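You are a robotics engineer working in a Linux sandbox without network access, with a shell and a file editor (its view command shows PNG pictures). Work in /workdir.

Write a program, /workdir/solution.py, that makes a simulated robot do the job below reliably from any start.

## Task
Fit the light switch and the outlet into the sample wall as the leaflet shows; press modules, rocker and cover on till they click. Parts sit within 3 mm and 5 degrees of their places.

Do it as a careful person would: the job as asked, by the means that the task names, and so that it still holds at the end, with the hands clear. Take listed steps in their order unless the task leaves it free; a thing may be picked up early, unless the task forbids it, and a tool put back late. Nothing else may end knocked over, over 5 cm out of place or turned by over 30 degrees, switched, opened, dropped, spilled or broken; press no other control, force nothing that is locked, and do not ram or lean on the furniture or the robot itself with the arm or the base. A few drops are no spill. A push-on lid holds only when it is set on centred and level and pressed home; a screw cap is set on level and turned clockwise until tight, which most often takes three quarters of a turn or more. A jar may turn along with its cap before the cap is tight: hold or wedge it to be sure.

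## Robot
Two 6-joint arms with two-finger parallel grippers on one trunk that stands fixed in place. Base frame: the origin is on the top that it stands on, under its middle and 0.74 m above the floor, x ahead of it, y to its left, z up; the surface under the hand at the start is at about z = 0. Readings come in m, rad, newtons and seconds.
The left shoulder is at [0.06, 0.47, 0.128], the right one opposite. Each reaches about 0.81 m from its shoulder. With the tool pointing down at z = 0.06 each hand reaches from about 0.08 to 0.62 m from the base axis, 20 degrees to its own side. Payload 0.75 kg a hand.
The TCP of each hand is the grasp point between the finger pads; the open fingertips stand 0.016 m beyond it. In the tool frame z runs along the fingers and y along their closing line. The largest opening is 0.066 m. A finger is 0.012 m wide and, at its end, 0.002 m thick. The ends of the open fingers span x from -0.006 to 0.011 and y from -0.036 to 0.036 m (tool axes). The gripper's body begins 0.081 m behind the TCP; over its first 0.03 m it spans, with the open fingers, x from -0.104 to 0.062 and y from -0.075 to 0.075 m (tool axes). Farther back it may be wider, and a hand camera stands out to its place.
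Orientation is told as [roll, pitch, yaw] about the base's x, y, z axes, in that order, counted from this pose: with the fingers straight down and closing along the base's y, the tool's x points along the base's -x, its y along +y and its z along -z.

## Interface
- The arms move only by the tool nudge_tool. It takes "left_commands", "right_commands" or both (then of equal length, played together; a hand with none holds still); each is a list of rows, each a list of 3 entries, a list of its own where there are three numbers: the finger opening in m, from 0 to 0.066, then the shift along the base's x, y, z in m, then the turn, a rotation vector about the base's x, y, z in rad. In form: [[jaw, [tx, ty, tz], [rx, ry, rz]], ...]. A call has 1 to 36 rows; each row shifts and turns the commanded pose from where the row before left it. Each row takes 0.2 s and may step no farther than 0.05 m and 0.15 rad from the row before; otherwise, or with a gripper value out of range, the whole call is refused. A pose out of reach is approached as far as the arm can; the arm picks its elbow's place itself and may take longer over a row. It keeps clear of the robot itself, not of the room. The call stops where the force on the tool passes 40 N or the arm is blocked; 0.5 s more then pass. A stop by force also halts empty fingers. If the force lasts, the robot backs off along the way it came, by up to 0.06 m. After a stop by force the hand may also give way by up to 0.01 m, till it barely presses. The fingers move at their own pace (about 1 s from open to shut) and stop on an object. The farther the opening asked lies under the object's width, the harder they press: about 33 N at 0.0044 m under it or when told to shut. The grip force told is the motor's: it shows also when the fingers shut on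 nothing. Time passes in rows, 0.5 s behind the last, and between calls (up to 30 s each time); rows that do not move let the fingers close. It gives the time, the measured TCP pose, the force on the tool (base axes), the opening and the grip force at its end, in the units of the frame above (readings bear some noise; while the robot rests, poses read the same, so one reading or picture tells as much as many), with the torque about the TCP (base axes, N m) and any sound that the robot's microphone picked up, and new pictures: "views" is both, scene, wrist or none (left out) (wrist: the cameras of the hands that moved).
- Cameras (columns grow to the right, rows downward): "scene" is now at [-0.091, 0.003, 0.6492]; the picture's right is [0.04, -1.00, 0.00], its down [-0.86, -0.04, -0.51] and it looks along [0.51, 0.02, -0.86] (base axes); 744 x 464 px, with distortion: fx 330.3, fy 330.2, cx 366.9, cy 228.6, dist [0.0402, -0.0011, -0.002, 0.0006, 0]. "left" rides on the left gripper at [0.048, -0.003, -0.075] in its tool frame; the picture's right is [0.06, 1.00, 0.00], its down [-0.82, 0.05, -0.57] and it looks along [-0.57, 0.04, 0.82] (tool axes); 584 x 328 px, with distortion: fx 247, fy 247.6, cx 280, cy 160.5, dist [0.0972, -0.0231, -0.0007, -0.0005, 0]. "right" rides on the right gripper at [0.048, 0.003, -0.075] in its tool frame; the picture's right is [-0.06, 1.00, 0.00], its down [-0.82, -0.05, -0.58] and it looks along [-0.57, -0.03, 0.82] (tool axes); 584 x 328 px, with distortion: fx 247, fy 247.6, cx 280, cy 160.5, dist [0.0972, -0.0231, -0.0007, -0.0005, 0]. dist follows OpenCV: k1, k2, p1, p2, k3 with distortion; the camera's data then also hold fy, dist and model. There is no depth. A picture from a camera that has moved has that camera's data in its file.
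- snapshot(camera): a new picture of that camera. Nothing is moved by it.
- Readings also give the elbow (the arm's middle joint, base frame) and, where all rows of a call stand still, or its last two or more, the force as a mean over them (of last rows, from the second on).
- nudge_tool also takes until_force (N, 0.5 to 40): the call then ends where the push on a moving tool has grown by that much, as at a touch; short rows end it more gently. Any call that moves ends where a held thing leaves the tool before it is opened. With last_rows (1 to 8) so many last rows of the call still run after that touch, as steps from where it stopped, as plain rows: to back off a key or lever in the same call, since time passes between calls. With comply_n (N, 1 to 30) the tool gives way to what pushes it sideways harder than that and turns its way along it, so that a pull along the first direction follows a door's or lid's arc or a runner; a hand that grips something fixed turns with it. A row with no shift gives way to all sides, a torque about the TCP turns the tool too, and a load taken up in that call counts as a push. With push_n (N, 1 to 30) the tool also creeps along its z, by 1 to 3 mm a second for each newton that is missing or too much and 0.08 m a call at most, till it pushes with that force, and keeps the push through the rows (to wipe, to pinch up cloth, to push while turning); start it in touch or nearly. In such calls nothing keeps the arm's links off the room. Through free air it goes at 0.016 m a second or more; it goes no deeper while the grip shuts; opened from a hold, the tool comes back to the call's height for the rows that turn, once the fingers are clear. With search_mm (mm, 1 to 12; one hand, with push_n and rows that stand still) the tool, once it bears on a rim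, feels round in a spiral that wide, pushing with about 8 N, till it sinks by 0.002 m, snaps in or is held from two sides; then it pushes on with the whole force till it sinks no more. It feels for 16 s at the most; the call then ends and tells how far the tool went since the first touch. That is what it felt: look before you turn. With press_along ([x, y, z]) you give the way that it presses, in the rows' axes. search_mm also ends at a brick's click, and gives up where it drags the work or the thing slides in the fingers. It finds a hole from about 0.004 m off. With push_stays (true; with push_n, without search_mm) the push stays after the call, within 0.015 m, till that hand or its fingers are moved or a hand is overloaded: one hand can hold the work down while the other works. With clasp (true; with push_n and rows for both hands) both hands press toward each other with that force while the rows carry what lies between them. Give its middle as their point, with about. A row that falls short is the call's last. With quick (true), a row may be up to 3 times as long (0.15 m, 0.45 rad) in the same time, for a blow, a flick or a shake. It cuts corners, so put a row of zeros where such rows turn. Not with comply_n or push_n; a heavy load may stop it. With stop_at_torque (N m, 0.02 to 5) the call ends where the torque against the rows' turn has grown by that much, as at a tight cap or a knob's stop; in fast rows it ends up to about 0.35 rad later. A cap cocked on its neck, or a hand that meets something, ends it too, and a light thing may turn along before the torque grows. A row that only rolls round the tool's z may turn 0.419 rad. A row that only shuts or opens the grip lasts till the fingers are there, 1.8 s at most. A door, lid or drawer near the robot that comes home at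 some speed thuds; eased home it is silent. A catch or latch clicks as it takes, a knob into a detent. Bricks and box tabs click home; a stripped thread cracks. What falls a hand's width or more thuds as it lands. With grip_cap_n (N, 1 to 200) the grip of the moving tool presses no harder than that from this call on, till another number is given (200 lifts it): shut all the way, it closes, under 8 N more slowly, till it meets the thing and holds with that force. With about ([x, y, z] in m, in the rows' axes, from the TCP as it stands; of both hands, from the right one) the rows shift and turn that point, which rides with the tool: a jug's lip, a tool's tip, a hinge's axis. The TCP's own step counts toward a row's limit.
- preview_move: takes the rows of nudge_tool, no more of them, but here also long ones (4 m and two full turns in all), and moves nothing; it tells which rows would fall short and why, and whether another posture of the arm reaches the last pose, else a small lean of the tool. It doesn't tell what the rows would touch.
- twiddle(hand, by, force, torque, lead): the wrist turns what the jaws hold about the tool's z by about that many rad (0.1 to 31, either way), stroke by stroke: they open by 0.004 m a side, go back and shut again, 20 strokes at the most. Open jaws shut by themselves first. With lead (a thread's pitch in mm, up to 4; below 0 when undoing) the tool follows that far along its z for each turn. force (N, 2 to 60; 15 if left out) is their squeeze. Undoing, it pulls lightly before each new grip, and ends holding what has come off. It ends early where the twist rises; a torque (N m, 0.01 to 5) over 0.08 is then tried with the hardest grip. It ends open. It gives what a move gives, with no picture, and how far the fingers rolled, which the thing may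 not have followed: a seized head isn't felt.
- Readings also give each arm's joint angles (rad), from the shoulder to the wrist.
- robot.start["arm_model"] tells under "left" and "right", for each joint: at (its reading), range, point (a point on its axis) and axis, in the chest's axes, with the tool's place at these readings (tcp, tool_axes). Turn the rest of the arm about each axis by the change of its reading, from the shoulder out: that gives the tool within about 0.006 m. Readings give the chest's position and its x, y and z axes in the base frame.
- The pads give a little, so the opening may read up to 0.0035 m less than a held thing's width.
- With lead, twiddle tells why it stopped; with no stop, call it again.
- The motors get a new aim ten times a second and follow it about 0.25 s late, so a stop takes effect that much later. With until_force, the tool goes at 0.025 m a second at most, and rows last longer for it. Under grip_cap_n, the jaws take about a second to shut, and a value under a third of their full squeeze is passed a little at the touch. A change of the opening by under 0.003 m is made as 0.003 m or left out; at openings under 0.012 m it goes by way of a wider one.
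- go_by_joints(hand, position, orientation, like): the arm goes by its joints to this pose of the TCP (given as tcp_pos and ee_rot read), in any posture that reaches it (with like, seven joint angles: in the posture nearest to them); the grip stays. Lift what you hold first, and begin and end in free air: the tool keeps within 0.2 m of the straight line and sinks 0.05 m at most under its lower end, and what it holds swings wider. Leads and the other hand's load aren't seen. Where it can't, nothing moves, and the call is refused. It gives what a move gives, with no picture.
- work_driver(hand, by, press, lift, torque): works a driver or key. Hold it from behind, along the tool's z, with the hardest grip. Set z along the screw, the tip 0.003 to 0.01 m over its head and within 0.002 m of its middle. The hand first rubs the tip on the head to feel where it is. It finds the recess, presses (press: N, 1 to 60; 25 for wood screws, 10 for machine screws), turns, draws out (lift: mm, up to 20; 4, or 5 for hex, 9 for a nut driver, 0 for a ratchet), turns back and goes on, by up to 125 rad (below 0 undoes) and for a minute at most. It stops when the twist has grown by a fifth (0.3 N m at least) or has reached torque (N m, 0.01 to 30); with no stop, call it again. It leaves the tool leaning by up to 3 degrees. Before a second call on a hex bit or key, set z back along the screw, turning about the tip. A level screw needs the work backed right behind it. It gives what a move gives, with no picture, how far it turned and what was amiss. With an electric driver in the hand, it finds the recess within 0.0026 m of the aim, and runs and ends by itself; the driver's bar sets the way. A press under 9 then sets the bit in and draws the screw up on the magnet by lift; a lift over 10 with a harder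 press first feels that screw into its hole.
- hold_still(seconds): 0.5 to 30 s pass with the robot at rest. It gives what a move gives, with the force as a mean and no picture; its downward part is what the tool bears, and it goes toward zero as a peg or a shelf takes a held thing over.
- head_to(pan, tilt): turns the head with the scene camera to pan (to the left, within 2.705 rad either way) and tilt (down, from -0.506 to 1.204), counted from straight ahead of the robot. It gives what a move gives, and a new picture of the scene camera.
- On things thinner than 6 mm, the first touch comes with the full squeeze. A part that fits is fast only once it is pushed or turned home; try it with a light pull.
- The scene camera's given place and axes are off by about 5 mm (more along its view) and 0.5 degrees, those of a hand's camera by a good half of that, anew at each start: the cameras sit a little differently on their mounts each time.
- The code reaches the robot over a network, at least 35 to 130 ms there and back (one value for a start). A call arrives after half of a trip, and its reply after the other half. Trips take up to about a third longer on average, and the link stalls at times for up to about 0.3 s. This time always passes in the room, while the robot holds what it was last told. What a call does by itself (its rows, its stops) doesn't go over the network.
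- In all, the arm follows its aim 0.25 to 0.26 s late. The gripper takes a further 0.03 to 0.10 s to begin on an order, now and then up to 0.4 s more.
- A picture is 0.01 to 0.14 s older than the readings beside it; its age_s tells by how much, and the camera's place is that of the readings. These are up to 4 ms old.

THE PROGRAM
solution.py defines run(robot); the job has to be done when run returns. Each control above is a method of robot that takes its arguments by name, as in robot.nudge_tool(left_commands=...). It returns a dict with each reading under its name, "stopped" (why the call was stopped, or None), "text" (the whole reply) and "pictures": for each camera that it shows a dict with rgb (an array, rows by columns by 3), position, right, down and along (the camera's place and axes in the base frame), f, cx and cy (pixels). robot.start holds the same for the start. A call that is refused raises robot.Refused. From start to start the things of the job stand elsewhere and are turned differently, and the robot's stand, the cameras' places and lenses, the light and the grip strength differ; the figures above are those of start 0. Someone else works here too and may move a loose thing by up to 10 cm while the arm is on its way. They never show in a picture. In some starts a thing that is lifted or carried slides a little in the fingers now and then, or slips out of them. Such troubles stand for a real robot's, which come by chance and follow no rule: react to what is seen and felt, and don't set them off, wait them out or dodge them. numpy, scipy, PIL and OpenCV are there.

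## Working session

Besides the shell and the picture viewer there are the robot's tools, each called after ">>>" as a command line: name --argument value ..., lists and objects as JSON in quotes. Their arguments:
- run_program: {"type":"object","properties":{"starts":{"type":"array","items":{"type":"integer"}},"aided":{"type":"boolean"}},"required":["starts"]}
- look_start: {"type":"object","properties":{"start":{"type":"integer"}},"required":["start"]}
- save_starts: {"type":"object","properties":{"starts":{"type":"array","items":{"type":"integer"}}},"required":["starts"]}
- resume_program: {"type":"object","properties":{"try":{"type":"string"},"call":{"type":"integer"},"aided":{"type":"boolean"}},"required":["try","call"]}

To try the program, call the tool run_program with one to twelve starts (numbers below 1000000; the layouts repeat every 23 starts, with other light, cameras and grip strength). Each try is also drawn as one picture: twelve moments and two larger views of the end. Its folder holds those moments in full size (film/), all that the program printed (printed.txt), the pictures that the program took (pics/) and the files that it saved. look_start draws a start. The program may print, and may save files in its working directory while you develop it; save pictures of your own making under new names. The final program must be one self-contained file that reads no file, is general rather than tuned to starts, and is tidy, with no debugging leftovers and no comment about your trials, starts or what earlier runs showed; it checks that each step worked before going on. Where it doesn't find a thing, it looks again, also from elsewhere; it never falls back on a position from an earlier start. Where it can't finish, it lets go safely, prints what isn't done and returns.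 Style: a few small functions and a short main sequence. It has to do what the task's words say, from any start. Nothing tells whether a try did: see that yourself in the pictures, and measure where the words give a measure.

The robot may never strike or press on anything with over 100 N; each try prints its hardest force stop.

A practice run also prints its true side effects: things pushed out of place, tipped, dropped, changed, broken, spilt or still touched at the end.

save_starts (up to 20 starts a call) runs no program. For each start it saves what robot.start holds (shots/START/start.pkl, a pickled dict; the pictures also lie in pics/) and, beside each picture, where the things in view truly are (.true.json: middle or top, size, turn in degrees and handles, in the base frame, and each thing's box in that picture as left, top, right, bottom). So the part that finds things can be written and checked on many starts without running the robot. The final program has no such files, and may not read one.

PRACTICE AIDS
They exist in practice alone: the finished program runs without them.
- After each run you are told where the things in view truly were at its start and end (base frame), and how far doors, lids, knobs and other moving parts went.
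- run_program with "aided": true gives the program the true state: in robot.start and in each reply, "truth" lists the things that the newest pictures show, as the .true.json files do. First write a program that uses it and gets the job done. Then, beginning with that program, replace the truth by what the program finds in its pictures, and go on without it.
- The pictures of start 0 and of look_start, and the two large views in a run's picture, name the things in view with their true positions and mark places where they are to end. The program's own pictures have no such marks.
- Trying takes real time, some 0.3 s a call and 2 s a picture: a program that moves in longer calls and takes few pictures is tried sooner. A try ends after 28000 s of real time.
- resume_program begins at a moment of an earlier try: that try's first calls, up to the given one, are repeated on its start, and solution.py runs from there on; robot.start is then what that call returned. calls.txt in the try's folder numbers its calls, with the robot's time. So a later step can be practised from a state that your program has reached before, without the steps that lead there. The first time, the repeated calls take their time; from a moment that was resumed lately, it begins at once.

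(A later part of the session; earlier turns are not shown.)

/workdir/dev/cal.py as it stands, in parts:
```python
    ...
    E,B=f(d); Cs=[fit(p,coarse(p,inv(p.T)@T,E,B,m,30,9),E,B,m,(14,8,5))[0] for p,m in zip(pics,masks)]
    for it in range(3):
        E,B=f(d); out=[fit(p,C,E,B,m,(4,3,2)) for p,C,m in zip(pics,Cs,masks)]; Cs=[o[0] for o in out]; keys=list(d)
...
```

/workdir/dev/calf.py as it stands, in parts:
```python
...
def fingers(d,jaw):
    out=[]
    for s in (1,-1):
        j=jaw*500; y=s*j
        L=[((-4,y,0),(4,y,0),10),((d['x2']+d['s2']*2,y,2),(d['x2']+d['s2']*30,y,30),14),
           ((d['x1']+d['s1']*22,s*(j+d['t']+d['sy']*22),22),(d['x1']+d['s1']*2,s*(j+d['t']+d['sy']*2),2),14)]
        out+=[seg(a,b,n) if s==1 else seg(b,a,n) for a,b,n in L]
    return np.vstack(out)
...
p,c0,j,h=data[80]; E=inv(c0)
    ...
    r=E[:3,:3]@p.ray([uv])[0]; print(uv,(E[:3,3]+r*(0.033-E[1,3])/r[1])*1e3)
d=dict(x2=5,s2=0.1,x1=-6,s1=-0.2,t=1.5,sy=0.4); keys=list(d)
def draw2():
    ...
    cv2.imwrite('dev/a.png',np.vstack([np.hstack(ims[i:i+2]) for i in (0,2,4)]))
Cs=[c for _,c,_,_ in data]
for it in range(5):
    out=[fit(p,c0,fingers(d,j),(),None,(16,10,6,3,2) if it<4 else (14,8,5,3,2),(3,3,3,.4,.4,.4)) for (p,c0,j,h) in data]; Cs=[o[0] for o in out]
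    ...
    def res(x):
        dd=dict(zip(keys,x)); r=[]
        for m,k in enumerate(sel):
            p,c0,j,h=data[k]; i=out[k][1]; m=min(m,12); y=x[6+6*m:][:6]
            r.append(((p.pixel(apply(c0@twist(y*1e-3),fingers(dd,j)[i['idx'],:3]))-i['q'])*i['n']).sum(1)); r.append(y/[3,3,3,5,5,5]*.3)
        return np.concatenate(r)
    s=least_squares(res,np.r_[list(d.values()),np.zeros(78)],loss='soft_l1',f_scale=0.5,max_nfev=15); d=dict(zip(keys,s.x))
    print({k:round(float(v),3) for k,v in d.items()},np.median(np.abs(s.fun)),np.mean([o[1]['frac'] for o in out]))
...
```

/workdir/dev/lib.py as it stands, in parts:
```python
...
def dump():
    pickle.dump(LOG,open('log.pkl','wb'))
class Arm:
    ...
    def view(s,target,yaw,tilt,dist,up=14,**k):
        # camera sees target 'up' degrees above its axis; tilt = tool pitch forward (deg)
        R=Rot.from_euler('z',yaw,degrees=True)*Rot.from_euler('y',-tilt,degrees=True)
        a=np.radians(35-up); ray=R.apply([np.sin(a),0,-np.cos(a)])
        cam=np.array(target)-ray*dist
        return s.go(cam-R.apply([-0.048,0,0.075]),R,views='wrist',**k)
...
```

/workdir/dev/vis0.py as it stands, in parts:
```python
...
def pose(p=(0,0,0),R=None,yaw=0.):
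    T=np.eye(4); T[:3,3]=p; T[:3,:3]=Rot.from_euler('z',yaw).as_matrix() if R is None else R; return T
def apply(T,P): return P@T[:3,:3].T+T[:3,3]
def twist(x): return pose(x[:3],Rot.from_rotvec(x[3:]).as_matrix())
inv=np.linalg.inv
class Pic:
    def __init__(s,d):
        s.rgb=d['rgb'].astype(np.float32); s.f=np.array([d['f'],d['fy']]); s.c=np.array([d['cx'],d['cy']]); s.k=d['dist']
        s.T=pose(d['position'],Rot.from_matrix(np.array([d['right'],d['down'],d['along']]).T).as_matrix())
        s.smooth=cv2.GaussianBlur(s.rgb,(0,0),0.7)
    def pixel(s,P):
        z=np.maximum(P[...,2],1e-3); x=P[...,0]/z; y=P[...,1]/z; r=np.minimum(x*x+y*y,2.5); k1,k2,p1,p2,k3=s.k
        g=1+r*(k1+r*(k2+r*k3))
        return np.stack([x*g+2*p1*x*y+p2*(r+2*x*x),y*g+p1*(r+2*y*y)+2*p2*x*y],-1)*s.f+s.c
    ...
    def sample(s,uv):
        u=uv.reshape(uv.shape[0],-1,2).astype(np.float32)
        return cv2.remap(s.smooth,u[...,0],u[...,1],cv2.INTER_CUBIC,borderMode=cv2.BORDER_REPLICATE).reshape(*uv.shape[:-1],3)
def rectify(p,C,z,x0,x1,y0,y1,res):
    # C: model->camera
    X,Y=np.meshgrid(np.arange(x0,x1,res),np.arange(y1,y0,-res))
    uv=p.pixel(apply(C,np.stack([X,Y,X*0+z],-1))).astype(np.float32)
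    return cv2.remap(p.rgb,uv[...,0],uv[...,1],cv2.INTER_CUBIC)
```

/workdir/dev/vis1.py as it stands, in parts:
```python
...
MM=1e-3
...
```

View /workdir/dev/a.png

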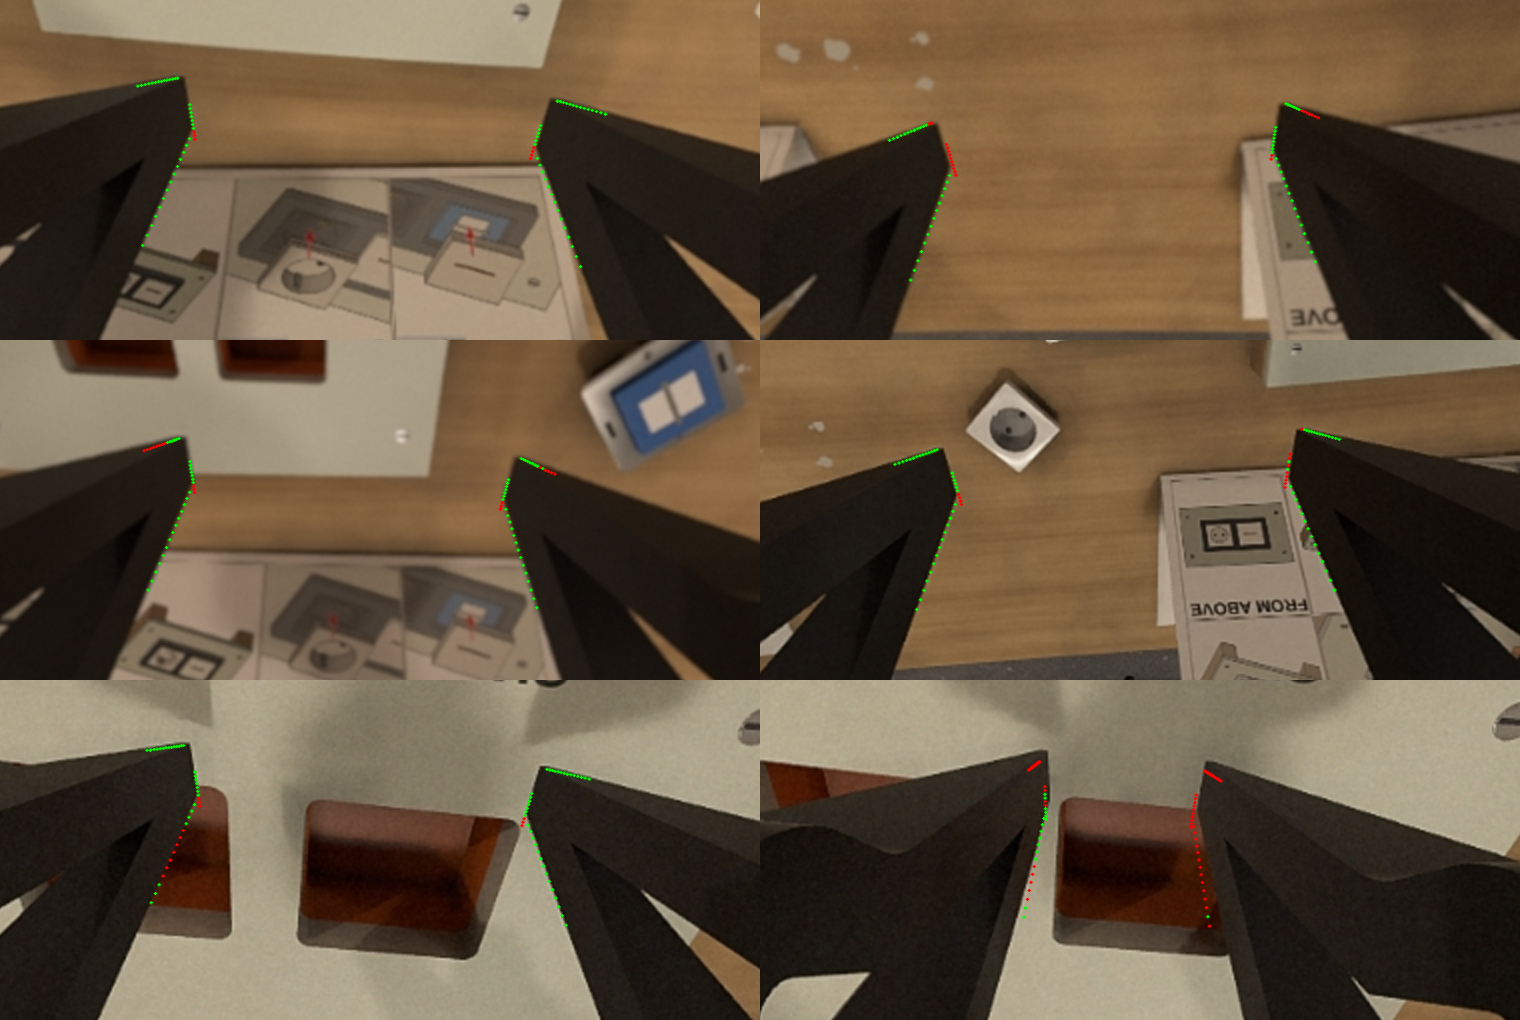

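```bash
cd /workdir; python3 - <<'E'
s=open('dev/calf.py').read()
a=s.index("        j=jaw*500"); b=s.index("        out+=")
s=s[:a]+"""        j=jaw*500+d['j']; y=s*j; z=d['z']
        L=[((d['x1']+1.5,y,z),(d['x2']-1.5,y,z),14),((d['x2']+d['s2']*2,s*(j+d['iy']*2),z+2),(d['x2']+d['s2']*30,s*(j+d['iy']*30),z+30),14),
           ((d['x1']+d['s1']*22,s*(j+d['t']+d['sy']*22),z+22),(d['x1']+d['s1']*2,s*(j+d['t']+d['sy']*2),z+2),14)]
"""+s[b:]
s=s.replace("d=dict(x2=5,s2=0.1,x1=-6,s1=-0.2,t=1.5,sy=0.4)","d=dict(x2=1.3,s2=0.16,x1=-9,s1=-0.3,t=1.5,sy=0.35,j=0,iy=0,z=0)")
s=s.replace("x[6+6*m:]","x[9+6*m:]").replace("k<12 or","k<40 or").replace("min(m,12)","min(m,40)").replace("zeros(78)","zeros(246)").replace("max_nfev=15","max_nfev=12,x_scale='jac',tr_solver='exact'").replace("range(5)","range(3)").replace("5,5,5]*.3","5,5,5]*.3").replace("loss='soft_l1',f_scale=0.5","loss='linear'")
s=s.replace("r.append(((p.pixel(apply(c0@twist(y*1e-3),fingers(dd,j)[i['idx'],:3]))-i['q'])*i['n']).sum(1))","r.append(((p.pixel(apply(c0@twist(y*1e-3),F(x[:9].tobytes(),j)[i['idx'],:3]))-i['q'])*i['n']).sum(1)*(np.abs(i['r'])<(4,2,1)[it]))")
s=s.replace("Cs=[c for","import functools\n@functools.lru_cache(100)\ndef F(b,j): return fingers(dict(zip(keys,np.frombuffer(b))),j)\nCs=[c for")
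open('dev/calf.py','w').write(s)
E
time python3 dev/calf.py | tail -n +7
```

```text
{'x2': 0.766, 's2': 0.25, 'x1': -9.305, 's1': -0.237, 't': -0.16, 'sy': 0.506, 'j': 0.024, 'iy': 0.042, 'z': 0.06} 0.17726969526905353 0.6668067226890757
{'x2': 0.476, 's2': 0.305, 'x1': -9.641, 's1': -0.207, 't': 1.161, 'sy': 0.419, 'j': 0.033, 'iy': 0.071, 'z': 0.601} 0.08552990346820505 0.8134453781512605
{'x2': 0.451, 's2': 0.347, 'x1': -9.538, 's1': -0.206, 't': 1.557, 'sy': 0.414, 'j': 0.014, 'iy': 0.093, 'z': 0.712} 0.07258738749186558 0.9563025210084033
[ 0.28 -0.58 -1.05 -0.03  0.05 -0.12  0.96] [2.1  1.64 2.62 0.12 0.07 0.16 0.11]
[ 0.39 -0.1   0.9  -0.03  0.05  0.06  0.96] [2.3  1.84 2.57 0.12 0.06 0.16 0.15]
[[-3.13  1.22 -1.29  0.04  0.09 -0.24  0.93]
 [-3.22  1.68 -0.95  0.07  0.   -0.23  0.96]
 [-3.36  1.63 -0.66  0.11  0.01 -0.28  0.99]
 [-3.07  1.78 -1.04  0.29  0.01 -0.27  0.88]
 [-3.09  1.56 -1.47  0.23 -0.   -0.27  0.76]]
[0.17 0.49 0.54 0.61 0.67 0.76 0.88 0.93 0.94 0.95] [4.99 4.27 7.85 0.34 0.2  0.42 1.  ]
real	0m20.526s
user	0m25.513s
sys	0m0.459s
```

```bash
cd /workdir; sed -i "s/d=dict(x2=1.3,s2=0.16,x1=-9,s1=-0.3,t=1.5,sy=0.35,j=0,iy=0,z=0)/d=dict(x2=.45,s2=0.37,x1=-9.5,s1=-0.2,t=1.6,sy=0.41,j=0,iy=0.105,z=0.5)/; s/(4,2,1)\[it\]/(2,1,1)[it]/" dev/calf.py; python3 dev/calf.py | tail -n +7
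```

```text
{'x2': 0.472, 's2': 0.351, 'x1': -9.48, 's1': -0.211, 't': 1.721, 'sy': 0.395, 'j': 0.019, 'iy': 0.095, 'z': 0.701} 0.08232619106980446 0.9543417366946779
{'x2': 0.455, 's2': 0.353, 'x1': -9.509, 's1': -0.208, 't': 1.648, 'sy': 0.406, 'j': 0.017, 'iy': 0.096, 'z': 0.725} 0.07244763300334703 0.9572829131652661
{'x2': 0.451, 's2': 0.353, 'x1': -9.521, 's1': -0.207, 't': 1.601, 'sy': 0.408, 'j': 0.018, 'iy': 0.096, 'z': 0.71} 0.07502544040264507 0.9565826330532213
[ 0.24 -0.57 -1.14 -0.08  0.01 -0.13  0.96] [2.11 1.64 2.62 0.12 0.07 0.16 0.11]
[ 0.35 -0.11  0.81  0.03  0.02  0.08  0.96] [2.31 1.84 2.58 0.11 0.06 0.16 0.14]
[[-3.19  1.23 -1.36 -0.02  0.05 -0.26  0.93]
 [-3.25  1.7  -1.1  -0.02  0.03 -0.26  0.98]
 [-3.36  1.64 -0.84 -0.01 -0.02 -0.32  0.96]
 [-3.02  1.82 -1.37  0.12 -0.03 -0.34  0.88]
 [-3.13  1.56 -1.45  0.19 -0.08 -0.26  0.81]]
[0.18 0.49 0.6  0.62 0.67 0.81 0.88 0.93 0.94 0.94] [5.01 4.31 7.78 0.37 0.21 0.46 1.  ]
```

```bash
cd /workdir; cat > dev/col.py <<'E'
import sys,pickle,json; sys.path.insert(0,'dev')
from vis1 import *
np.set_printoptions(linewidth=200,suppress=True,precision=2)
S={}
for i in range(40):
    r=pickle.load(open(f'shots/{i}/start.pkl','rb')); p=Pic(r['pictures']['scene']); C=inv(p.T)
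    top=rectify(p,C,0,0.0,0.45,-0.35,0.35,0.004).reshape(-1,3); f=np.log(top+8); w=(f[:,0]-f[:,2]>0.45)&(top[:,0]>70); wood=np.median(f[w],0)
    def F(c): 
        d=np.log(np.maximum(c,0)+8)-wood; return np.stack([d.mean(-1),d[...,2]-d[...,0],d[...,1]-d[...,0]],-1)
    S.setdefault('woodabs',[]).append([wood.mean(),wood[2]-wood[0],wood[1]-wood[0]])
    S.setdefault('wood',[]).extend(F(top[w][::300]))
    for t in json.load(open(f'shots/{i}/pics/000_scene.true.json'))['things']:
        T=pose((*t['centre'][:2],0),yaw=np.radians(t['yaw']))
        pts={'double frame':{'fr':[(0,0,10),(0,20,10),(0,-20,10)]},'switch module':{'blue':[(17,0,35),(-17,0,35),(17,10,35),(-17,-10,35)]},'outlet module':{'ol':[(0,0,36),(0,10,36),(0,-10,36)]},'switch rocker':{'rk':[(0,12,10),(0,-12,10)]},'outlet cover':{'cv':[(0,0,20)]}}.get(t['name'],{})
        for k,v in pts.items(): S.setdefault(k,[]).extend(F(p.sample(p.pixel(apply(C@T,np.array(v)*MM))[None])[0]))
    ff=F(top); g=ff[(ff[:,1]>0.3)&(ff[:,0]>0.1)]; S.setdefault('wall',[]).append(np.median(g,0))
    S.setdefault('red',[]).append(np.median(ff[np.argsort(ff[:,2])[:80]],0))
for k,v in S.items(): print(k,*[np.percentile(np.array(v)[:,j],[2,15,50,85,98]) for j in range(3)])
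E
python3 dev/col.py
```

```text
woodabs [4.52 4.56 4.64 4.72 4.76] [-0.77 -0.71 -0.67 -0.63 -0.58] [-0.33 -0.28 -0.27 -0.24 -0.22]
wood [-0.51 -0.23 -0.01  0.11  0.18] [-0.09 -0.04 -0.    0.03  0.09] [-0.04 -0.02  0.    0.02  0.04]
fr [-1.18 -0.88 -0.5  -0.4  -0.31] [0.21 0.33 0.54 0.57 0.58] [0.06 0.12 0.2  0.21 0.22]
blue [-0.38 -0.08  0.01  0.25  0.66] [0.49 0.72 0.99 1.17 1.25] [0.19 0.27 0.39 0.49 0.54]
ol [-2.09 -1.5  -0.99 -0.51 -0.15] [0.13 0.26 0.44 0.51 0.54] [0.08 0.11 0.15 0.18 0.2 ]
rk [0.28 0.39 0.58 0.64 0.77] [0.37 0.43 0.47 0.48 0.51] [0.12 0.16 0.18 0.19 0.21]
cv [-0.99 -0.57 -0.28  0.01  0.1 ] [0.4  0.43 0.45 0.47 0.49] [0.15 0.16 0.17 0.18 0.19]
wall [0.39 0.44 0.48 0.51 0.52] [0.42 0.45 0.47 0.48 0.48] [0.19 0.21 0.21 0.22 0.22]
red [-1.64 -1.6  -1.53 -1.47 -1.37] [-1.22 -1.17 -1.09 -1.01 -0.87] [-0.72 -0.71 -0.69 -0.64 -0.6 ]/workdir/dev/col.py:7: RuntimeWarning: invalid value encountered in log
  top=rectify(p,C,0,0.0,0.45,-0.35,0.35,0.004).reshape(-1,3); f=np.log(top+8); w=(f[:,0]-f[:,2]>0.45)&(top[:,0]>70); wood=np.median(f[w],0)
```

```bash
mkdir -p /workdir/src; cd /workdir/src; cat > a_geom.py <<'E'
"""Fit the light switch and the outlet into the sample wall, in the leaflet's order.

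The scene camera finds the things roughly. All fine work is steered by the hand
cameras: outlines of the wall and the parts are fitted to each picture, so a part
is lined up with its seat whatever the arm's own readings say.
Poses are 4 x 4 matrices in metres; the shapes below are given in millimetres.
"""
from dataclasses import dataclass, field

import cv2
import numpy as np
from numpy.linalg import inv, norm
from scipy.spatial.transform import Rotation

MM, DEG = 1e-3, np.pi / 180


class Trouble(Exception):
    """A step did not work out and has to be tried afresh."""


# ---------------------------------------------------------------- poses

def pose(position=(0, 0, 0), yaw=0.0, turn=None):
    T = np.eye(4)
    T[:3, 3] = position
    T[:3, :3] = Rotation.from_rotvec((0, 0, yaw) if turn is None else turn).as_matrix()
    return T


def up(height):
    return pose((0, 0, height))


def apply(T, points):
    return points @ T[:3, :3].T + T[:3, 3]


def turn_of(T):
    return Rotation.from_matrix(T[:3, :3]).as_rotvec()


def yaw_of(T):
    return np.arctan2(T[1, 0] - T[0, 1], T[0, 0] + T[1, 1])


def tilt_of(T):
    return np.arccos(min(T[2, 2], 1.0))


def wrap(angle, period=2 * np.pi):
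    return (angle + period / 2) % period - period / 2


def levelled(T, height):
    return pose((T[0, 3], T[1, 3], height), yaw_of(T))


def difference(a, b):
    """Shift and turn, in base axes, that lead from pose a to pose b."""
    return np.r_[b[:3, 3] - a[:3, 3], turn_of(b @ inv(a))]


# ---------------------------------------------------------------- shapes
# An edge point is a row: place, direction (the inside lies to its left), when it
# shows, and how the inside differs from the outside in brightness and blueness.

ALWAYS, FACING, AVERTED = 0, 1, -1
BLUER, WARMER, DARKER, BRIGHTER = (0, 1), (0, -1), (-1, 0), (1, 0)
BLACK, NOT_BLACK, RED = (-0.7, 0.5), (0.7, -0.5), (-1, -0.5)


def line(a, b, contrast, shows=ALWAYS, step=2.0):
    a, b = np.array(a, float), np.array(b, float)
    count = max(int(norm(b - a) / step), 1)
    places = a + np.outer((np.arange(count) + 0.5) / count, b - a)
    return np.c_[places * MM, np.tile([*(b - a) / norm(b - a), shows, *contrast], (count, 1))]


def rectangle(half, z, contrast, shows=ALWAYS, at=(0, 0), corner=3.0, step=2.0):
    (w, h), (x, y), c = half, at, corner
    sides = [(c - w, -h, w - c, -h), (w, c - h, w, h - c), (w - c, h, c - w, h), (-w, h - c, -w, c - h)]
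    return np.vstack([line((x + x0, y + y0, z), (x + x1, y + y1, z), contrast, shows, step)
                      for x0, y0, x1, y1 in sides])


def slab(half, bottom, top, contrast, **options):
    """Outline of a block: the lower edges of its near sides, the upper of its far ones."""
    return np.vstack([rectangle(half, bottom, contrast, FACING, **options),
                      rectangle(half, top, contrast, AVERTED, **options)])


def circle(radius, z, contrast, at=(0, 0), count=12):
    angles = np.arange(count) * 2 * np.pi / count
    c, s = np.cos(angles), np.sin(angles)
    return np.c_[(at[0] + radius * c) * MM, (at[1] + radius * s) * MM, np.full(count, z * MM),
                 -s, c, np.tile([0, ALWAYS, *contrast], (count, 1))]


def block(half, bottom, top, at=(0, 0)):
    return np.array([[at[0] - half[0], at[1] - half[1], bottom], [at[0] + half[0], at[1] + half[1], top]]) * MM


def box_area(w, h, x0=0):
    """Area of a box, or of the two boxes at -x0 and x0."""
    return lambda x, y: (abs(abs(x) - x0) < w) & (abs(y) < h)


def band_area(w, h, width):
    return lambda x, y: box_area(w + width, h + width)(x, y) & ~box_area(w, h)(x, y)


@dataclass(eq=False)
class Thing:
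    """Its x runs along the wall's long side when it is fitted; z = 0 is its foot."""
    name: str
    half: tuple             # half length and width
    top: float              # height
    edges: list             # outline
    patches: list           # (colour, area) as seen from above
    key: list = field(default_factory=list)      # edges that tell its x from its y
    blocks: list = field(default_factory=list)   # what hides its own edges
    grip_z: float = 0       # height of the fingertips on it
    grip_widths: tuple = ()  # width between the fingers along its y and its x, 0 if unfit
    seat: tuple = ()        # place of its foot on the wall
    entry: float = 0        # height over the seat at which it enters the opening

    def __post_init__(self):
        self.edges = np.vstack(self.edges + self.key)
        self.key = np.arange(len(self.edges)) >= len(self.edges) - sum(map(len, self.key))


BAYS = ((-35.5, 0), (35.5, 0))
LETTERING = (
    [line((x + s * 0.95, -58 - s * 2.5, 0), (x + s * 0.95, -58 + s * 2.5, 0), DARKER, step=1.6)
     for x in (-38.65, -32.95, -18.25, -12.25, 21.8, 27.5, 33.15, 38.65, 46.25, 56.75) for s in (-1, 1)]
    + [line((x + 3, -53.6, 0), (x - 3, -53.6, 0), DARKER, step=1.2) for x in (-32.9, 33.1, 48.7, 56.7)])
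SLOTS = [rectangle((6, 2), 27.7, DARKER, at=(0, y), corner=0.8) for y in (-29.5, 29.5)]
PLATE = slab((35, 35), 27, 27.7, BLUER, corner=4)
MODULE_BLOCKS = [block((23.3, 22.3), 27, 34), block((34, 34), 26.5, 27)]

WALL = Thing(
    "wall", (120, 75), 0,
    edges=[slab((119.8, 74.9), -12.5, 0, BLUER, step=4), *LETTERING,
           *[rectangle((26.4, 23.4), 0, RED, at=bay, corner=5) for bay in BAYS],
           *[circle(3.8, 0, DARKER, (x, y)) for x in (-103.1, 103.1) for y in (-50, 50)]],
    patches=[("pale", band_area(68, 30, 42)), ("red", box_area(22, 16, 35.5)), ("wood", band_area(126, 81, 10))])
SWITCH = Thing(
    "switch module", (35, 35), 36,
    edges=[PLATE, slab((23.9, 23), 27.7, 34.6, BLUER)],
    key=[rectangle((11.1, 14.1), 36, WARMER, corner=2)], blocks=MODULE_BLOCKS,
    patches=[("blue", band_area(14, 14, 8)), ("neutral", band_area(25, 25, 7)), ("wood", band_area(40, 40, 8))],
    grip_z=28.7, grip_widths=(46, 48), seat=(-35.5, 0, -26), entry=26)
OUTLET = Thing(
    "outlet module", (35, 35), 36,
    edges=[PLATE, slab((23.9, 23), 27.7, 35.5, DARKER)],
    key=SLOTS, blocks=MODULE_BLOCKS,
    patches=[("dark", box_area(21, 21)), ("neutral", band_area(25, 25, 7)), ("wood", band_area(40, 40, 8))],
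    grip_z=28.7, grip_widths=(46, 48), seat=(35.5, 0, -26), entry=26)
FRAME = Thing(
    "frame", (76, 40.5), 10.5,
    edges=[slab((76, 40.5), 0, 10.3, BLACK, corner=5, step=3),
           *[rectangle((27.9, 27.9), 10.5, contrast, shows, at=bay)
             for bay in BAYS for contrast, shows in ((DARKER, AVERTED), (NOT_BLACK, FACING))],
           *[rectangle((24.5, 23.5), z, NOT_BLACK, shows, at=bay)
             for bay in BAYS for z, shows in ((0, AVERTED), (2.6, FACING))]],
    blocks=[block((75, 5.5), 0, 10, (0, y)) for y in (-34, 34)]
    + [block((w, 40), 0, 10, (x, 0)) for x, w in ((-69.5, 5.5), (0, 7), (69.5, 5.5))],
    patches=[("dark", band_area(65, 30, 9)), ("dark", box_area(6, 28)), ("wood", box_area(18, 18, 35.5)),
             ("wood", band_area(84, 48, 8))],
    grip_z=4.5, grip_widths=(0, 15), seat=(0, 0, 1.7), entry=8)
ROCKER = Thing(
    "rocker", (27.5, 27.5), 11,
    edges=[rectangle((27.5, 27.5), 11, BLUER, AVERTED), rectangle((27.5, 27.5), 11, BRIGHTER, FACING),
           rectangle((27, 27), 0, BLUER, FACING)],
    key=[rectangle((15, 0.8), 11, RED, corner=0.5)],
    patches=[("pale", box_area(15, 15)), ("pale", band_area(17, 17, 8)), ("wood", band_area(33, 33, 8))],
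    grip_z=5, grip_widths=(55, 55), seat=(-35.5, 0, 4.3), entry=8)
COVER = Thing(
    "cover", (27.5, 27.5), 20,
    edges=[rectangle((27.5, 27.5), 20, BLUER, AVERTED), rectangle((27.5, 27.5), 20, BRIGHTER, FACING),
           rectangle((27.3, 27.3), 10.8, BLUER, FACING), circle(19.1, 20, DARKER, count=40)],
    key=[circle(2.5, 2, DARKER, (x, 0), 10) for x in (-9.5, 9.5)],
    patches=[("grey", box_area(12, 12)), ("pale", band_area(19, 19, 7)), ("wood", band_area(33, 33, 8))],
    grip_z=14, grip_widths=(55, 55), seat=(35.5, 0, -5), entry=17)
PARTS = (SWITCH, OUTLET, FRAME, ROCKER, COVER)
WALL_HEIGHT = 0.05


def finger_edges(opening):
    """Outline of the fingertips from the hand camera; x points away from the camera."""
    edges = []
    for side in (1, -1):
        y = opening / MM / 2
        for ends, step in ((((-3.5, y, 0), (3.5, y, 0)), 0.5),
                           (((5.7, y + 0.2, 2), (15.6, y + 2.9, 30)), 2),
                           (((-9.55, y + 10.6, 22), (-5.4, y + 2.4, 2)), 1.5)):
            a, b = (np.array(ends) * (1, side, 1))[::side]
            edges.append(line(a, b, DARKER, step=step))
    return np.vstack(edges)

E
cat > b_vision.py <<'E'

# ---------------------------------------------------------------- seeing

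def tones(colours):
    """Brightness and blueness on a log scale, which shadows and colour casts only shift."""
    c = np.maximum(colours, 0) + 8
    return np.stack([np.log(c.mean(-1)), np.log(c[..., 2] / c[..., 0])], -1)


def hidden(points, eye, blocks):
    """Which points have one of the blocks between them and the eye."""
    result = np.zeros(len(points), bool)
    ray = eye - points + 1e-9
    for low, high in blocks:
        a, b = (low - points) / ray, (high - points) / ray
        result |= np.maximum(a, b).min(1) > np.maximum(np.minimum(a, b).max(1), 0.004)
    return result


def camera_pose(picture):
    T = pose(picture["position"])
    axes = np.transpose([picture["right"], picture["down"], picture["along"]])
    T[:3, :3] = Rotation.from_matrix(axes).as_matrix()
    return T


class View:
    """A picture with its camera; `blind` marks pixels that must not be trusted."""

    def __init__(self, picture, camera=None):
        self.pose = camera_pose(picture) if camera is None else camera
        self.image = cv2.GaussianBlur(picture["rgb"].astype(np.float32), (0, 0), 0.7)
        self.focus = np.array([picture["f"], picture.get("fy", picture["f"])])
        self.centre = np.array([picture["cx"], picture["cy"]])
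        self.lens = picture.get("dist", np.zeros(5))
        self.size = np.array(self.image.shape[1::-1])
        self.blind = np.ones(self.image.shape[:2], np.uint8)
        self.blind[3:-3, 3:-3] = 0

    def pixels(self, T, points):
        """Pixels of points that are given in the frame T."""
        p = apply(inv(self.pose) @ T, points)
        x, y = (p[..., i] / np.maximum(p[..., 2], 1e-3) for i in (0, 1))
        k1, k2, p1, p2, k3 = self.lens
        r = np.minimum(x * x + y * y, 2.5)
        gain = 1 + r * (k1 + r * (k2 + r * k3))
        return self.centre + self.focus * np.stack([x * gain + 2 * p1 * x * y + p2 * (r + 2 * x * x),
                                                    y * gain + 2 * p2 * x * y + p1 * (r + 2 * y * y)], -1)

    def lookup(self, layer, pixels):
        index = np.clip(pixels + 0.5, 0, self.size - 1).astype(int)
        return layer[index[..., 1], index[..., 0]]

    def colours(self, pixels):
        grid = pixels.astype(np.float32)
        return cv2.remap(self.image, grid[..., 0], grid[..., 1], cv2.INTER_CUBIC, borderMode=cv2.BORDER_REPLICATE)

    def ignore(self, T, corners, margin=4):
        """Distrust the pixels of the convex body with these corners."""
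        hull = cv2.convexHull(np.clip(self.pixels(T, corners), -4000, 4000).astype(np.int32))
        cv2.fillPoly(self.blind, [hull], 1)
        cv2.polylines(self.blind, [hull], True, 1, 2 * margin)

    def outline(self, T, edges):
        """Pixels of edge points, with the directions along and out of the edge."""
        at = self.pixels(T, edges[:, :3])
        along = self.pixels(T, edges[:, :3] + 1e-4 * edges[:, 3:6]) - at
        along /= norm(along, axis=1, keepdims=True) + 1e-12
        return at, along, np.c_[-along[:, 1], along[:, 0]]

    def visible(self, T, edges, blocks=(), others=()):
        """Which edge points should show; `others` lists the (thing, pose) that may hide them."""
        points, eye = edges[:, :3], (inv(T) @ self.pose)[:3, 3]
        facing = np.cross(eye - points, edges[:, 3:6])[:, 2]
        seen = (edges[:, 6] * facing >= 0) & ~hidden(points, eye, blocks)
        for thing, place in others:
            body = [b + [[-MM, -MM, 0], [MM, MM, MM]] for b in solid(thing)]
            seen &= ~hidden(apply(inv(place) @ T, points), (inv(place) @ self.pose)[:3, 3], body)
        return seen & (self.lookup(self.blind, self.pixels(T, points)) == 0)


def solid(thing):
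    """Blocks that make up a thing's body."""
    if thing is WALL:
        return [block(thing.half, -WALL_HEIGHT / MM, 0)]
    if thing in (SWITCH, OUTLET):
        return [block((35, 35), 26, 28), block((26, 23), 0, 26), block((24, 23), 28, 36)]
    return [block(thing.half, 0, thing.top)]


def match_edges(view, T, edges, reach):
    """For each edge point, the step of the right contrast within `reach` pixels of it."""
    at, along, out = view.outline(T, edges)
    offsets = np.arange(-reach - 2, reach + 2.01, 0.5)
    across = at[:, None] + out[:, None] * offsets[:, None]
    profile = np.mean([view.colours(across + k * along[:, None]) for k in (-1, 0, 1)], 0)
    slope = norm(profile[:, 4:-2] - profile[:, 2:-4], axis=2)
    before, here, after = slope[:, :-2], slope[:, 1:-1], slope[:, 2:]
    tone = tones(profile)
    contrast = ((tone[:, :-8] - tone[:, 8:]) * edges[:, None, 7:9]).sum(2)
    offsets = offsets[4:-4]
    score = np.minimum(contrast, 0.6) * np.sqrt(here) * np.exp(-(offsets / reach) ** 2)
    score *= (here >= before) & (here > after) & (here > 2.5) & (contrast > 0.12)
    best = np.arange(len(edges)), score.argmax(1)
    bend = np.minimum(before[best] - 2 * here[best] + after[best], -1e-6)
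    offset = offsets[best[1]] + 0.25 * (before[best] - after[best]) / bend
    return at + out * offset[:, None], out, score[best] > 0


@dataclass
class Fit:
    pose: np.ndarray
    seen: np.ndarray        # edge points that should show
    found: np.ndarray       # those that do, within a pixel
    spread: np.ndarray      # uncertainty of the shift and the turn

    @property
    def share(self):
        return self.found.sum() / max(self.seen.sum(), 30)


def fit_edges(view, edges, guess, doubt, blocks=(), others=(), reaches=(6, 4, 2.5, 2), pivot=0.0):
    """Refine a pose until the edges lie on the picture's; `doubt` is the guess's, in mm and degrees."""
    stiffness = np.diag(1 / (np.array(doubt) * np.repeat([MM, DEG], 3)) ** 2)
    centre, T = up(pivot), guess
    found, normal = np.zeros(len(edges), bool), stiffness

    def moved(change):
        return T @ centre @ pose(change[:3], turn=change[3:]) @ inv(centre)

    for reach in reaches:
        seen = view.visible(T, edges, blocks, others)
        if not seen.any():
            break
        target, out, matched = match_edges(view, T, edges[seen], reach)
        index, target, out = np.flatnonzero(seen)[matched], target[matched], out[matched]

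        def miss(place):
            return ((view.pixels(place, edges[index, :3]) - target) * out).sum(1)

        for narrowing in (1, 1.5, 2, 2.5):
            error = miss(T)
            slopes = np.transpose([miss(moved(d)) - error for d in np.eye(6) * 1e-5]) / 1e-5
            scale = max(0.4 * reach / narrowing, 0.4)
            weight = (2 * scale * (1 + (error / scale) ** 2)) ** -2.0
            drift = difference(np.eye(4), inv(guess @ centre) @ T @ centre)
            normal = slopes.T @ (slopes * weight[:, None]) + stiffness
            T = moved(-np.linalg.solve(normal, slopes.T @ (weight * error) + stiffness @ drift))
        found[:] = False
        found[index] = abs(miss(T)) < 1
    return Fit(T, seen, found & seen, np.sqrt(np.diag(inv(normal))))


def search_edges(view, edges, guess, span, turn=0, rise=0):
    """The pose on a grid round the guess at which the edges have the most contrast."""
    edges = edges[::len(edges) // 120 + 1]
    tone = cv2.GaussianBlur(tones(view.image), (0, 0), 1.5)
    steps = [np.arange(-(reach // 2), reach // 2 + 1) * 2 * MM for reach in (span, span, rise)]
    shifts = np.stack(np.meshgrid(*steps), -1).reshape(-1, 3)
    best = (-np.inf, guess)
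    for yaw in np.arange(-(turn // 2), turn // 2 + 1) * 2 * DEG:
        T = guess @ pose(yaw=yaw)
        out = 3.5 * view.outline(T, edges)[2]
        at = view.pixels(T, edges[:, :3] + shifts[:, None])
        contrast = ((view.lookup(tone, at - out) - view.lookup(tone, at + out)) * edges[:, 7:9]).sum(-1)
        score = (np.clip(contrast, -0.1, 0.5) * (view.lookup(view.blind, at) == 0)).sum(1)
        if score.max() > best[0]:
            best = (score.max(), T @ pose(shifts[score.argmax()]))
    return best[1]


def track(view, thing, guess, doubt=(4, 4, 4, 2, 2, 3), others=(), span=0):
    """Fit a thing near its guessed pose, after a search over `span` mm if that is given."""
    if span:
        shown = view.visible(guess, thing.edges, thing.blocks, others)
        guess = search_edges(view, thing.edges[shown], guess, span, turn=6)
    return fit_edges(view, thing.edges, guess, doubt, thing.blocks, others, pivot=thing.top * MM)


CELL = 0.0025
TABLE = np.stack(np.meshgrid(np.arange(-0.12, 0.62, CELL), np.arange(-0.64, 0.64, CELL), [0.0]), -1)[:, :, 0]


def colour_maps(view, height):
    """Where each kind of colour lies on a level plane, judged against the table's wood."""
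    at = view.pixels(up(height), TABLE)
    known = view.lookup(view.blind, at) == 0
    tone = tones(view.colours(np.clip(at, -1, view.size)))
    warm = known & (abs(tone[..., 1] + 0.72) < 0.27) & (tone[..., 0] > 4)
    bright, blue = np.moveaxis(tone - (np.median(tone[warm], 0) if warm.any() else 0), -1, 0)

    def above(value, limit, blur):
        return np.clip((value - limit) / blur + 0.5, 0, 1) * known

    neutral = above(blue, 0.22, 0.2)
    plain = neutral * above(-blue, -0.68, 0.15)
    return {"wood": above(-abs(blue), -0.22, 0.2), "red": above(-blue, 0.3, 0.2), "blue": above(blue, 0.66, 0.2),
            "neutral": neutral, "pale": plain * above(bright, 0.1, 0.25), "grey": plain * above(-bright, -0.25, 0.2),
            "dark": above(-bright, 0.15, 0.25) * above(blue, 0.12, 0.2) * above(-blue, -0.72, 0.15)}


def spot(view, thing, base=0.0, allowed=True):
    """Best place for a thing's colour patches in a picture, as (score, pose)."""
    maps = colour_maps(view, base + 0.85 * thing.top * MM)
    reach = np.ceil((np.hypot(*thing.half) + 22) * MM / CELL)
    x, y = np.meshgrid(*[np.arange(-reach, reach + 1) * CELL / MM] * 2)
    yaws = np.arange(-135, -44, 3) if thing is WALL else np.arange(0, 180, 5) if thing is FRAME else np.arange(0, 90, 6)
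    best = (0.0, None)
    for yaw in yaws * DEG:
        score = np.ones(TABLE.shape[:2]) * allowed
        for colour, area in thing.patches:
            inside = area(x * np.cos(yaw) + y * np.sin(yaw), y * np.cos(yaw) - x * np.sin(yaw))
            score *= cv2.filter2D(maps[colour].astype(np.float32), -1, inside / np.float32(inside.sum()),
                                  borderType=cv2.BORDER_CONSTANT)
        if score.max() > best[0]:
            best = (score.max(), up(base) @ pose(TABLE.reshape(-1, 3)[score.argmax()], yaw))
    return best

E
cd /workdir; cat > dev/t_spot.py <<'E'
import pickle,json,time,sys
exec(open('src/a_geom.py').read()+open('src/b_vision.py').read())
np.set_printoptions(linewidth=200,suppress=True,precision=1)
names={'switch module':SWITCH,'outlet module':OUTLET,'double frame':FRAME,'switch rocker':ROCKER,'outlet cover':COVER}
walls={}
for i in range(40):
    r=pickle.load(open(f'shots/{i}/start.pkl','rb')); v=View(r['pictures']['scene']); t0=time.time()
    s,W=spot(v,WALL,0.05); f=track(v,WALL,W,(8,8,1,.3,.3,3)); W=f.pose; walls[i]=W
    o=f'{i:2d} wall {s:.2f} {f.share:.2f} {W[:2,3]*1e3} {yaw_of(W)/DEG+90:4.1f}'
    for t in json.load(open(f'shots/{i}/pics/000_scene.true.json'))['things']:
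        if t['name'] in names:
            th=names[t['name']]; s,T=spot(v,th)
            o+=f" | {th.name[:3]} {s:.2f} {norm(T[:2,3]-t['centre'][:2])*1e3:3.0f} {wrap(yaw_of(T)/DEG-t['yaw'],180 if th is FRAME else 90):3.0f}"
    m=''
    for h in ('left','right'):
        p=r['pictures'][h]; hv=View(p); T=pose(r[h+'_tcp_pos'],turn=Rotation.from_euler('xyz',r[h+'_ee_rot']).as_rotvec())@pose((-0.0045,0,-0.0153))
        E=finger_edges(0.066); g=search_edges(hv,E,T,8,rise=10); f=fit_edges(hv,E,g,(3,3,3,.3,.3,.3)); m+=f' {f.share:.2f}'
    print(o,m,f'{time.time()-t0:.1f}s')
pickle.dump(walls,open('dev/walls.pkl','wb'))
E
python3 dev/t_spot.py
```

```text
 0 wall 0.79 0.79 [302.5  45.9]  0.2 | fra 0.97  10  -1 | swi 0.99   6   1 | out 0.94   2   0 | roc 0.84   6  -2 | cov 1.00   6   1  1.00 1.00 3.3s
 1 wall 0.75 0.78 [304.5 -44.4]  0.3 | fra 1.00   3  -2 | swi 0.96   5   2 | out 1.00  11   2 | roc 1.00   9  -1 | cov 0.98  10   0  1.00 1.00 3.3s
 2 wall 0.61 0.74 [303.7  46.6] -0.0 | fra 0.98   7   2 | swi 0.70   5  -9 | out 0.98   4   0 | roc 1.00   3   1 | cov 0.99   5   3  0.98 0.99 3.3s
 3 wall 0.74 0.79 [300.7 -47.8]  0.1 | fra 1.00   4   1 | swi 0.90   3  -5 | out 0.98   3   6 | roc 1.00   2  -1 | cov 0.96   1  -2  0.99 0.94 3.4s
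 4 wall 0.73 0.78 [298.9 -48.3]  0.2 | fra 0.91   8   1 | swi 0.95   3  -1 | out 0.98   4  -4 | roc 1.00   2  -1 | cov 0.97   2   1  1.00 1.00 3.2s
 5 wall 0.62 0.71 [313.1 103.8]  0.2 | fra 0.96  11   1 | swi 0.97  13   0 | out 0.99  10  -3 | roc 1.00  12   2 | cov 0.99  14   3  0.98 1.00 3.0s
 6 wall 0.83 0.78 [297.9  59.6]  0.6 | fra 1.00   9   1 | swi 0.94  14  -1 | out 0.95  12  -2 | roc 0.96   8   0 | cov 1.00   7   1  1.00 1.00 2.8s
 7 wall 0.57 0.74 [251.2  -0. ] -0.1 | fra 0.93   5  -1 | swi 0.99   3   2 | out 0.95   7   0 | roc 0.59 124 -24 | cov 0.99   5   2  1.00 0.99 2.6s
 8 wall 0.68 0.78 [300.7  61.2]  0.2 | fra 0.99  10  -3 | swi 0.91  12   3 | out 0.99  13  -1 | roc 0.99  12   2 | cov 0.99  11   2  0.96 0.99 2.5s
 9 wall 0.54 0.75 [200.9 -51. ] -0.5 | fra 1.00   4   0 | swi 0.93   5  -0 | out 0.96   1  -1 | roc 0.57 154 -35 | cov 0.97   2  -2  1.00 0.96 2.5s
10 wall 0.75 0.79 [292.4 -43. ] -0.0 | fra 1.00  11   1 | swi 0.95  11   2 | out 0.99  21  -1 | roc 1.00  16  -1 | cov 0.65  13   3  0.99 1.00 2.4s
11 wall 0.65 0.76 [200.5 -37.5]  0.2 | fra 1.00  16  -0 | swi 0.92  17   1 | out 0.99  14   3 | roc 0.80  13   1 | cov 0.97   9   1  1.00 0.99 2.3s
12 wall 0.65 0.79 [250.3  -5.5]  0.8 | fra 1.00   8   0 | swi 0.90   5  -2 | out 0.94  10   0 | roc 0.97  10   0 | cov 0.99   9  -1  0.99 1.00 2.4s
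13 wall 0.71 0.78 [303.1 -54.4]  0.8 | fra 0.92   6  -3 | swi 0.93   5   1 | out 1.00   6   1 | roc 1.00   8   1 | cov 0.99  11  -1  1.00 0.99 2.6s
14 wall 0.65 0.79 [299.5 -52.3]  0.6 | fra 0.99   9   3 | swi 0.94   6   0 | out 0.94   3   2 | roc 1.00   4   4 | cov 0.95   3  -1  1.00 1.00 2.4s
15 wall 0.79 0.79 [298.  148.9]  0.3 | fra 0.89  11   1 | swi 0.90  11  -1 | out 0.95   6   3 | roc 1.00   5  -2 | cov 1.00   3   2  1.00 1.00 2.4s
16 wall 0.75 0.75 [317.2  48.4]  0.2 | fra 0.99  16   1 | swi 0.82  19  -9 | out 0.97  15  -1 | roc 0.94  14  -1 | cov 0.97  15  -1  0.96 1.00 2.8s
17 wall 0.72 0.78 [298.2 -55.8]  0.1 | fra 0.92   7  -3 | swi 0.98   5   0 | out 0.95   7   5 | roc 1.00   5   2 | cov 0.99   9   1  1.00 1.00 3.1s
18 wall 0.63 0.77 [256.4  49.1] -0.2 | fra 0.92   9   2 | swi 0.98   7   2 | out 0.91   6  -2 | roc 1.00   5  -1 | cov 0.98   7   0  0.99 1.00 3.1s
19 wall 0.69 0.78 [296.8 -49.7] -0.4 | fra 1.00   3   0 | swi 0.93   3  -1 | out 0.99   8   0 | roc 1.00   6   1 | cov 0.99   5   2  1.00 1.00 2.9s
20 wall 0.76 0.79 [299.8 -45.4] -0.2 | fra 1.00   5   1 | swi 0.89   6  -4 | out 0.90   6   2 | roc 1.00   5   1 | cov 0.76   3  -1  0.98 0.99 3.0s
21 wall 0.54 0.71 [292.8 -46.2] -0.3 | fra 0.91   8  -0 | swi 0.93   8  -1 | out 0.94  13  -7 | roc 0.99  13  -3 | cov 0.96  10   3  0.96 0.95 3.0s
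22 wall 0.66 0.77 [293.7 -54.1]  0.4 | fra 0.97  15   3 | swi 0.69  12   0 | out 0.98  11   1 | roc 0.99   9   4 | cov 0.81   7  -1  1.00 1.00 3.1s
23 wall 0.71 0.76 [306.6  49.8]  0.3 | fra 0.97   3  -1 | swi 0.97   4   1 | out 0.95   3   0 | roc 0.95   7  -2 | cov 1.00   4   1  0.96 1.00 3.0s
24 wall 0.70 0.77 [300.3 -50.7]  0.2 | fra 1.00   3  -2 | swi 0.97   4   2 | out 1.00   4   2 | roc 0.99   1  -1 | cov 0.96   2   0  1.00 1.00 3.0s
25 wall 0.60 0.67 [299.5  55.9]  0.3 | fra 0.98   9   2 | swi 0.70   8  -3 | out 0.98   4   0 | roc 0.96   3   1 | cov 1.00   3   3  0.96 0.98 3.0s
26 wall 0.69 0.79 [296.  -51.1] -0.4 | fra 1.00   7   1 | swi 0.91   3  -5 | out 0.98  11   0 | roc 1.00   6  -1 | cov 0.97   8  -2  1.00 1.00 3.1s
27 wall 0.80 0.79 [296.8 -46.9] -0.5 | fra 0.93   9  -4 | swi 0.94   6  -1 | out 0.98  10  -4 | roc 0.98   7  -1 | cov 0.97   7   1  0.68 1.00 3.1s
28 wall 0.62 0.73 [309.4  94.1] -0.3 | fra 0.95  11   1 | swi 0.97  11   0 | out 1.00   7  -3 | roc 1.00   8   2 | cov 0.98  11   3  0.98 0.98 3.1s
29 wall 0.78 0.78 [296.4  50.3] -0.2 | fra 1.00   5   1 | swi 0.90   7  -1 | out 0.97   9  -2 | roc 0.98   4   0 | cov 0.99   6   1  1.00 1.00 3.1s
30 wall 0.66 0.74 [250.1  -4. ]  0.7 | fra 0.75  12  -1 | swi 0.98   8   2 | out 0.98   5   0 | roc 0.58  86 -24 | cov 0.71  11   2  0.99 1.00 3.1s
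31 wall 0.80 0.81 [297.7  51.3] -0.1 | fra 0.99   6  -3 | swi 0.91   4   3 | out 0.98   8  -1 | roc 1.00   4   2 | cov 0.99   4   2  1.00 0.99 2.9s
32 wall 0.64 0.77 [197.2 -48.6]  0.3 | fra 1.00   7   0 | swi 0.94   3  -0 | out 0.97   4   5 | roc 0.58  90 -35 | cov 0.99   4  -2  0.94 1.00 3.0s
33 wall 0.75 0.79 [298.7 -52.1]  0.2 | fra 1.00   4   1 | swi 0.95   3   2 | out 1.00   3  -1 | roc 0.99   1  -1 | cov 0.99   5   3  1.00 0.96 2.6s
34 wall 0.70 0.68 [204.9 -53.1] -0.7 | fra 1.00   4  -0 | swi 0.93   8   1 | out 0.98  10   3 | roc 1.00   7  -5 | cov 0.96   9  -5  0.98 1.00 2.6s
35 wall 0.61 0.80 [252.5  -3.7] -0.2 | fra 1.00   8   0 | swi 0.92   7  -2 | out 0.95   3   0 | roc 0.99   1   0 | cov 0.95   4  -1  0.95 1.00 2.6s
36 wall 0.74 0.78 [298. -49.]  0.2 | fra 0.90   8  -3 | swi 0.93   5   1 | out 0.99   8   1 | roc 1.00   4  -5 | cov 0.99   2  -1  0.99 1.00 2.6s
37 wall 0.80 0.79 [302.5 -57.6]  0.3 | fra 1.00  10  -2 | swi 0.93   7   0 | out 0.93   6   2 | roc 1.00   9   4 | cov 0.95  13  -1  0.98 0.99 2.5s
38 wall 0.83 0.81 [302.7 153.6] -0.0 | fra 0.91   7   1 | swi 0.88   7  -1 | out 0.94   5   3 | roc 1.00   2  -2 | cov 1.00   4   2  0.99 1.00 2.6s
39 wall 0.81 0.70 [306.1  45.1] -0.1 | fra 1.00   7   1 | swi 0.83   8  -9 | out 0.97   8  -1 | roc 0.94   8  -1 | cov 0.97  12  -1  1.00 1.00 2.7s
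```

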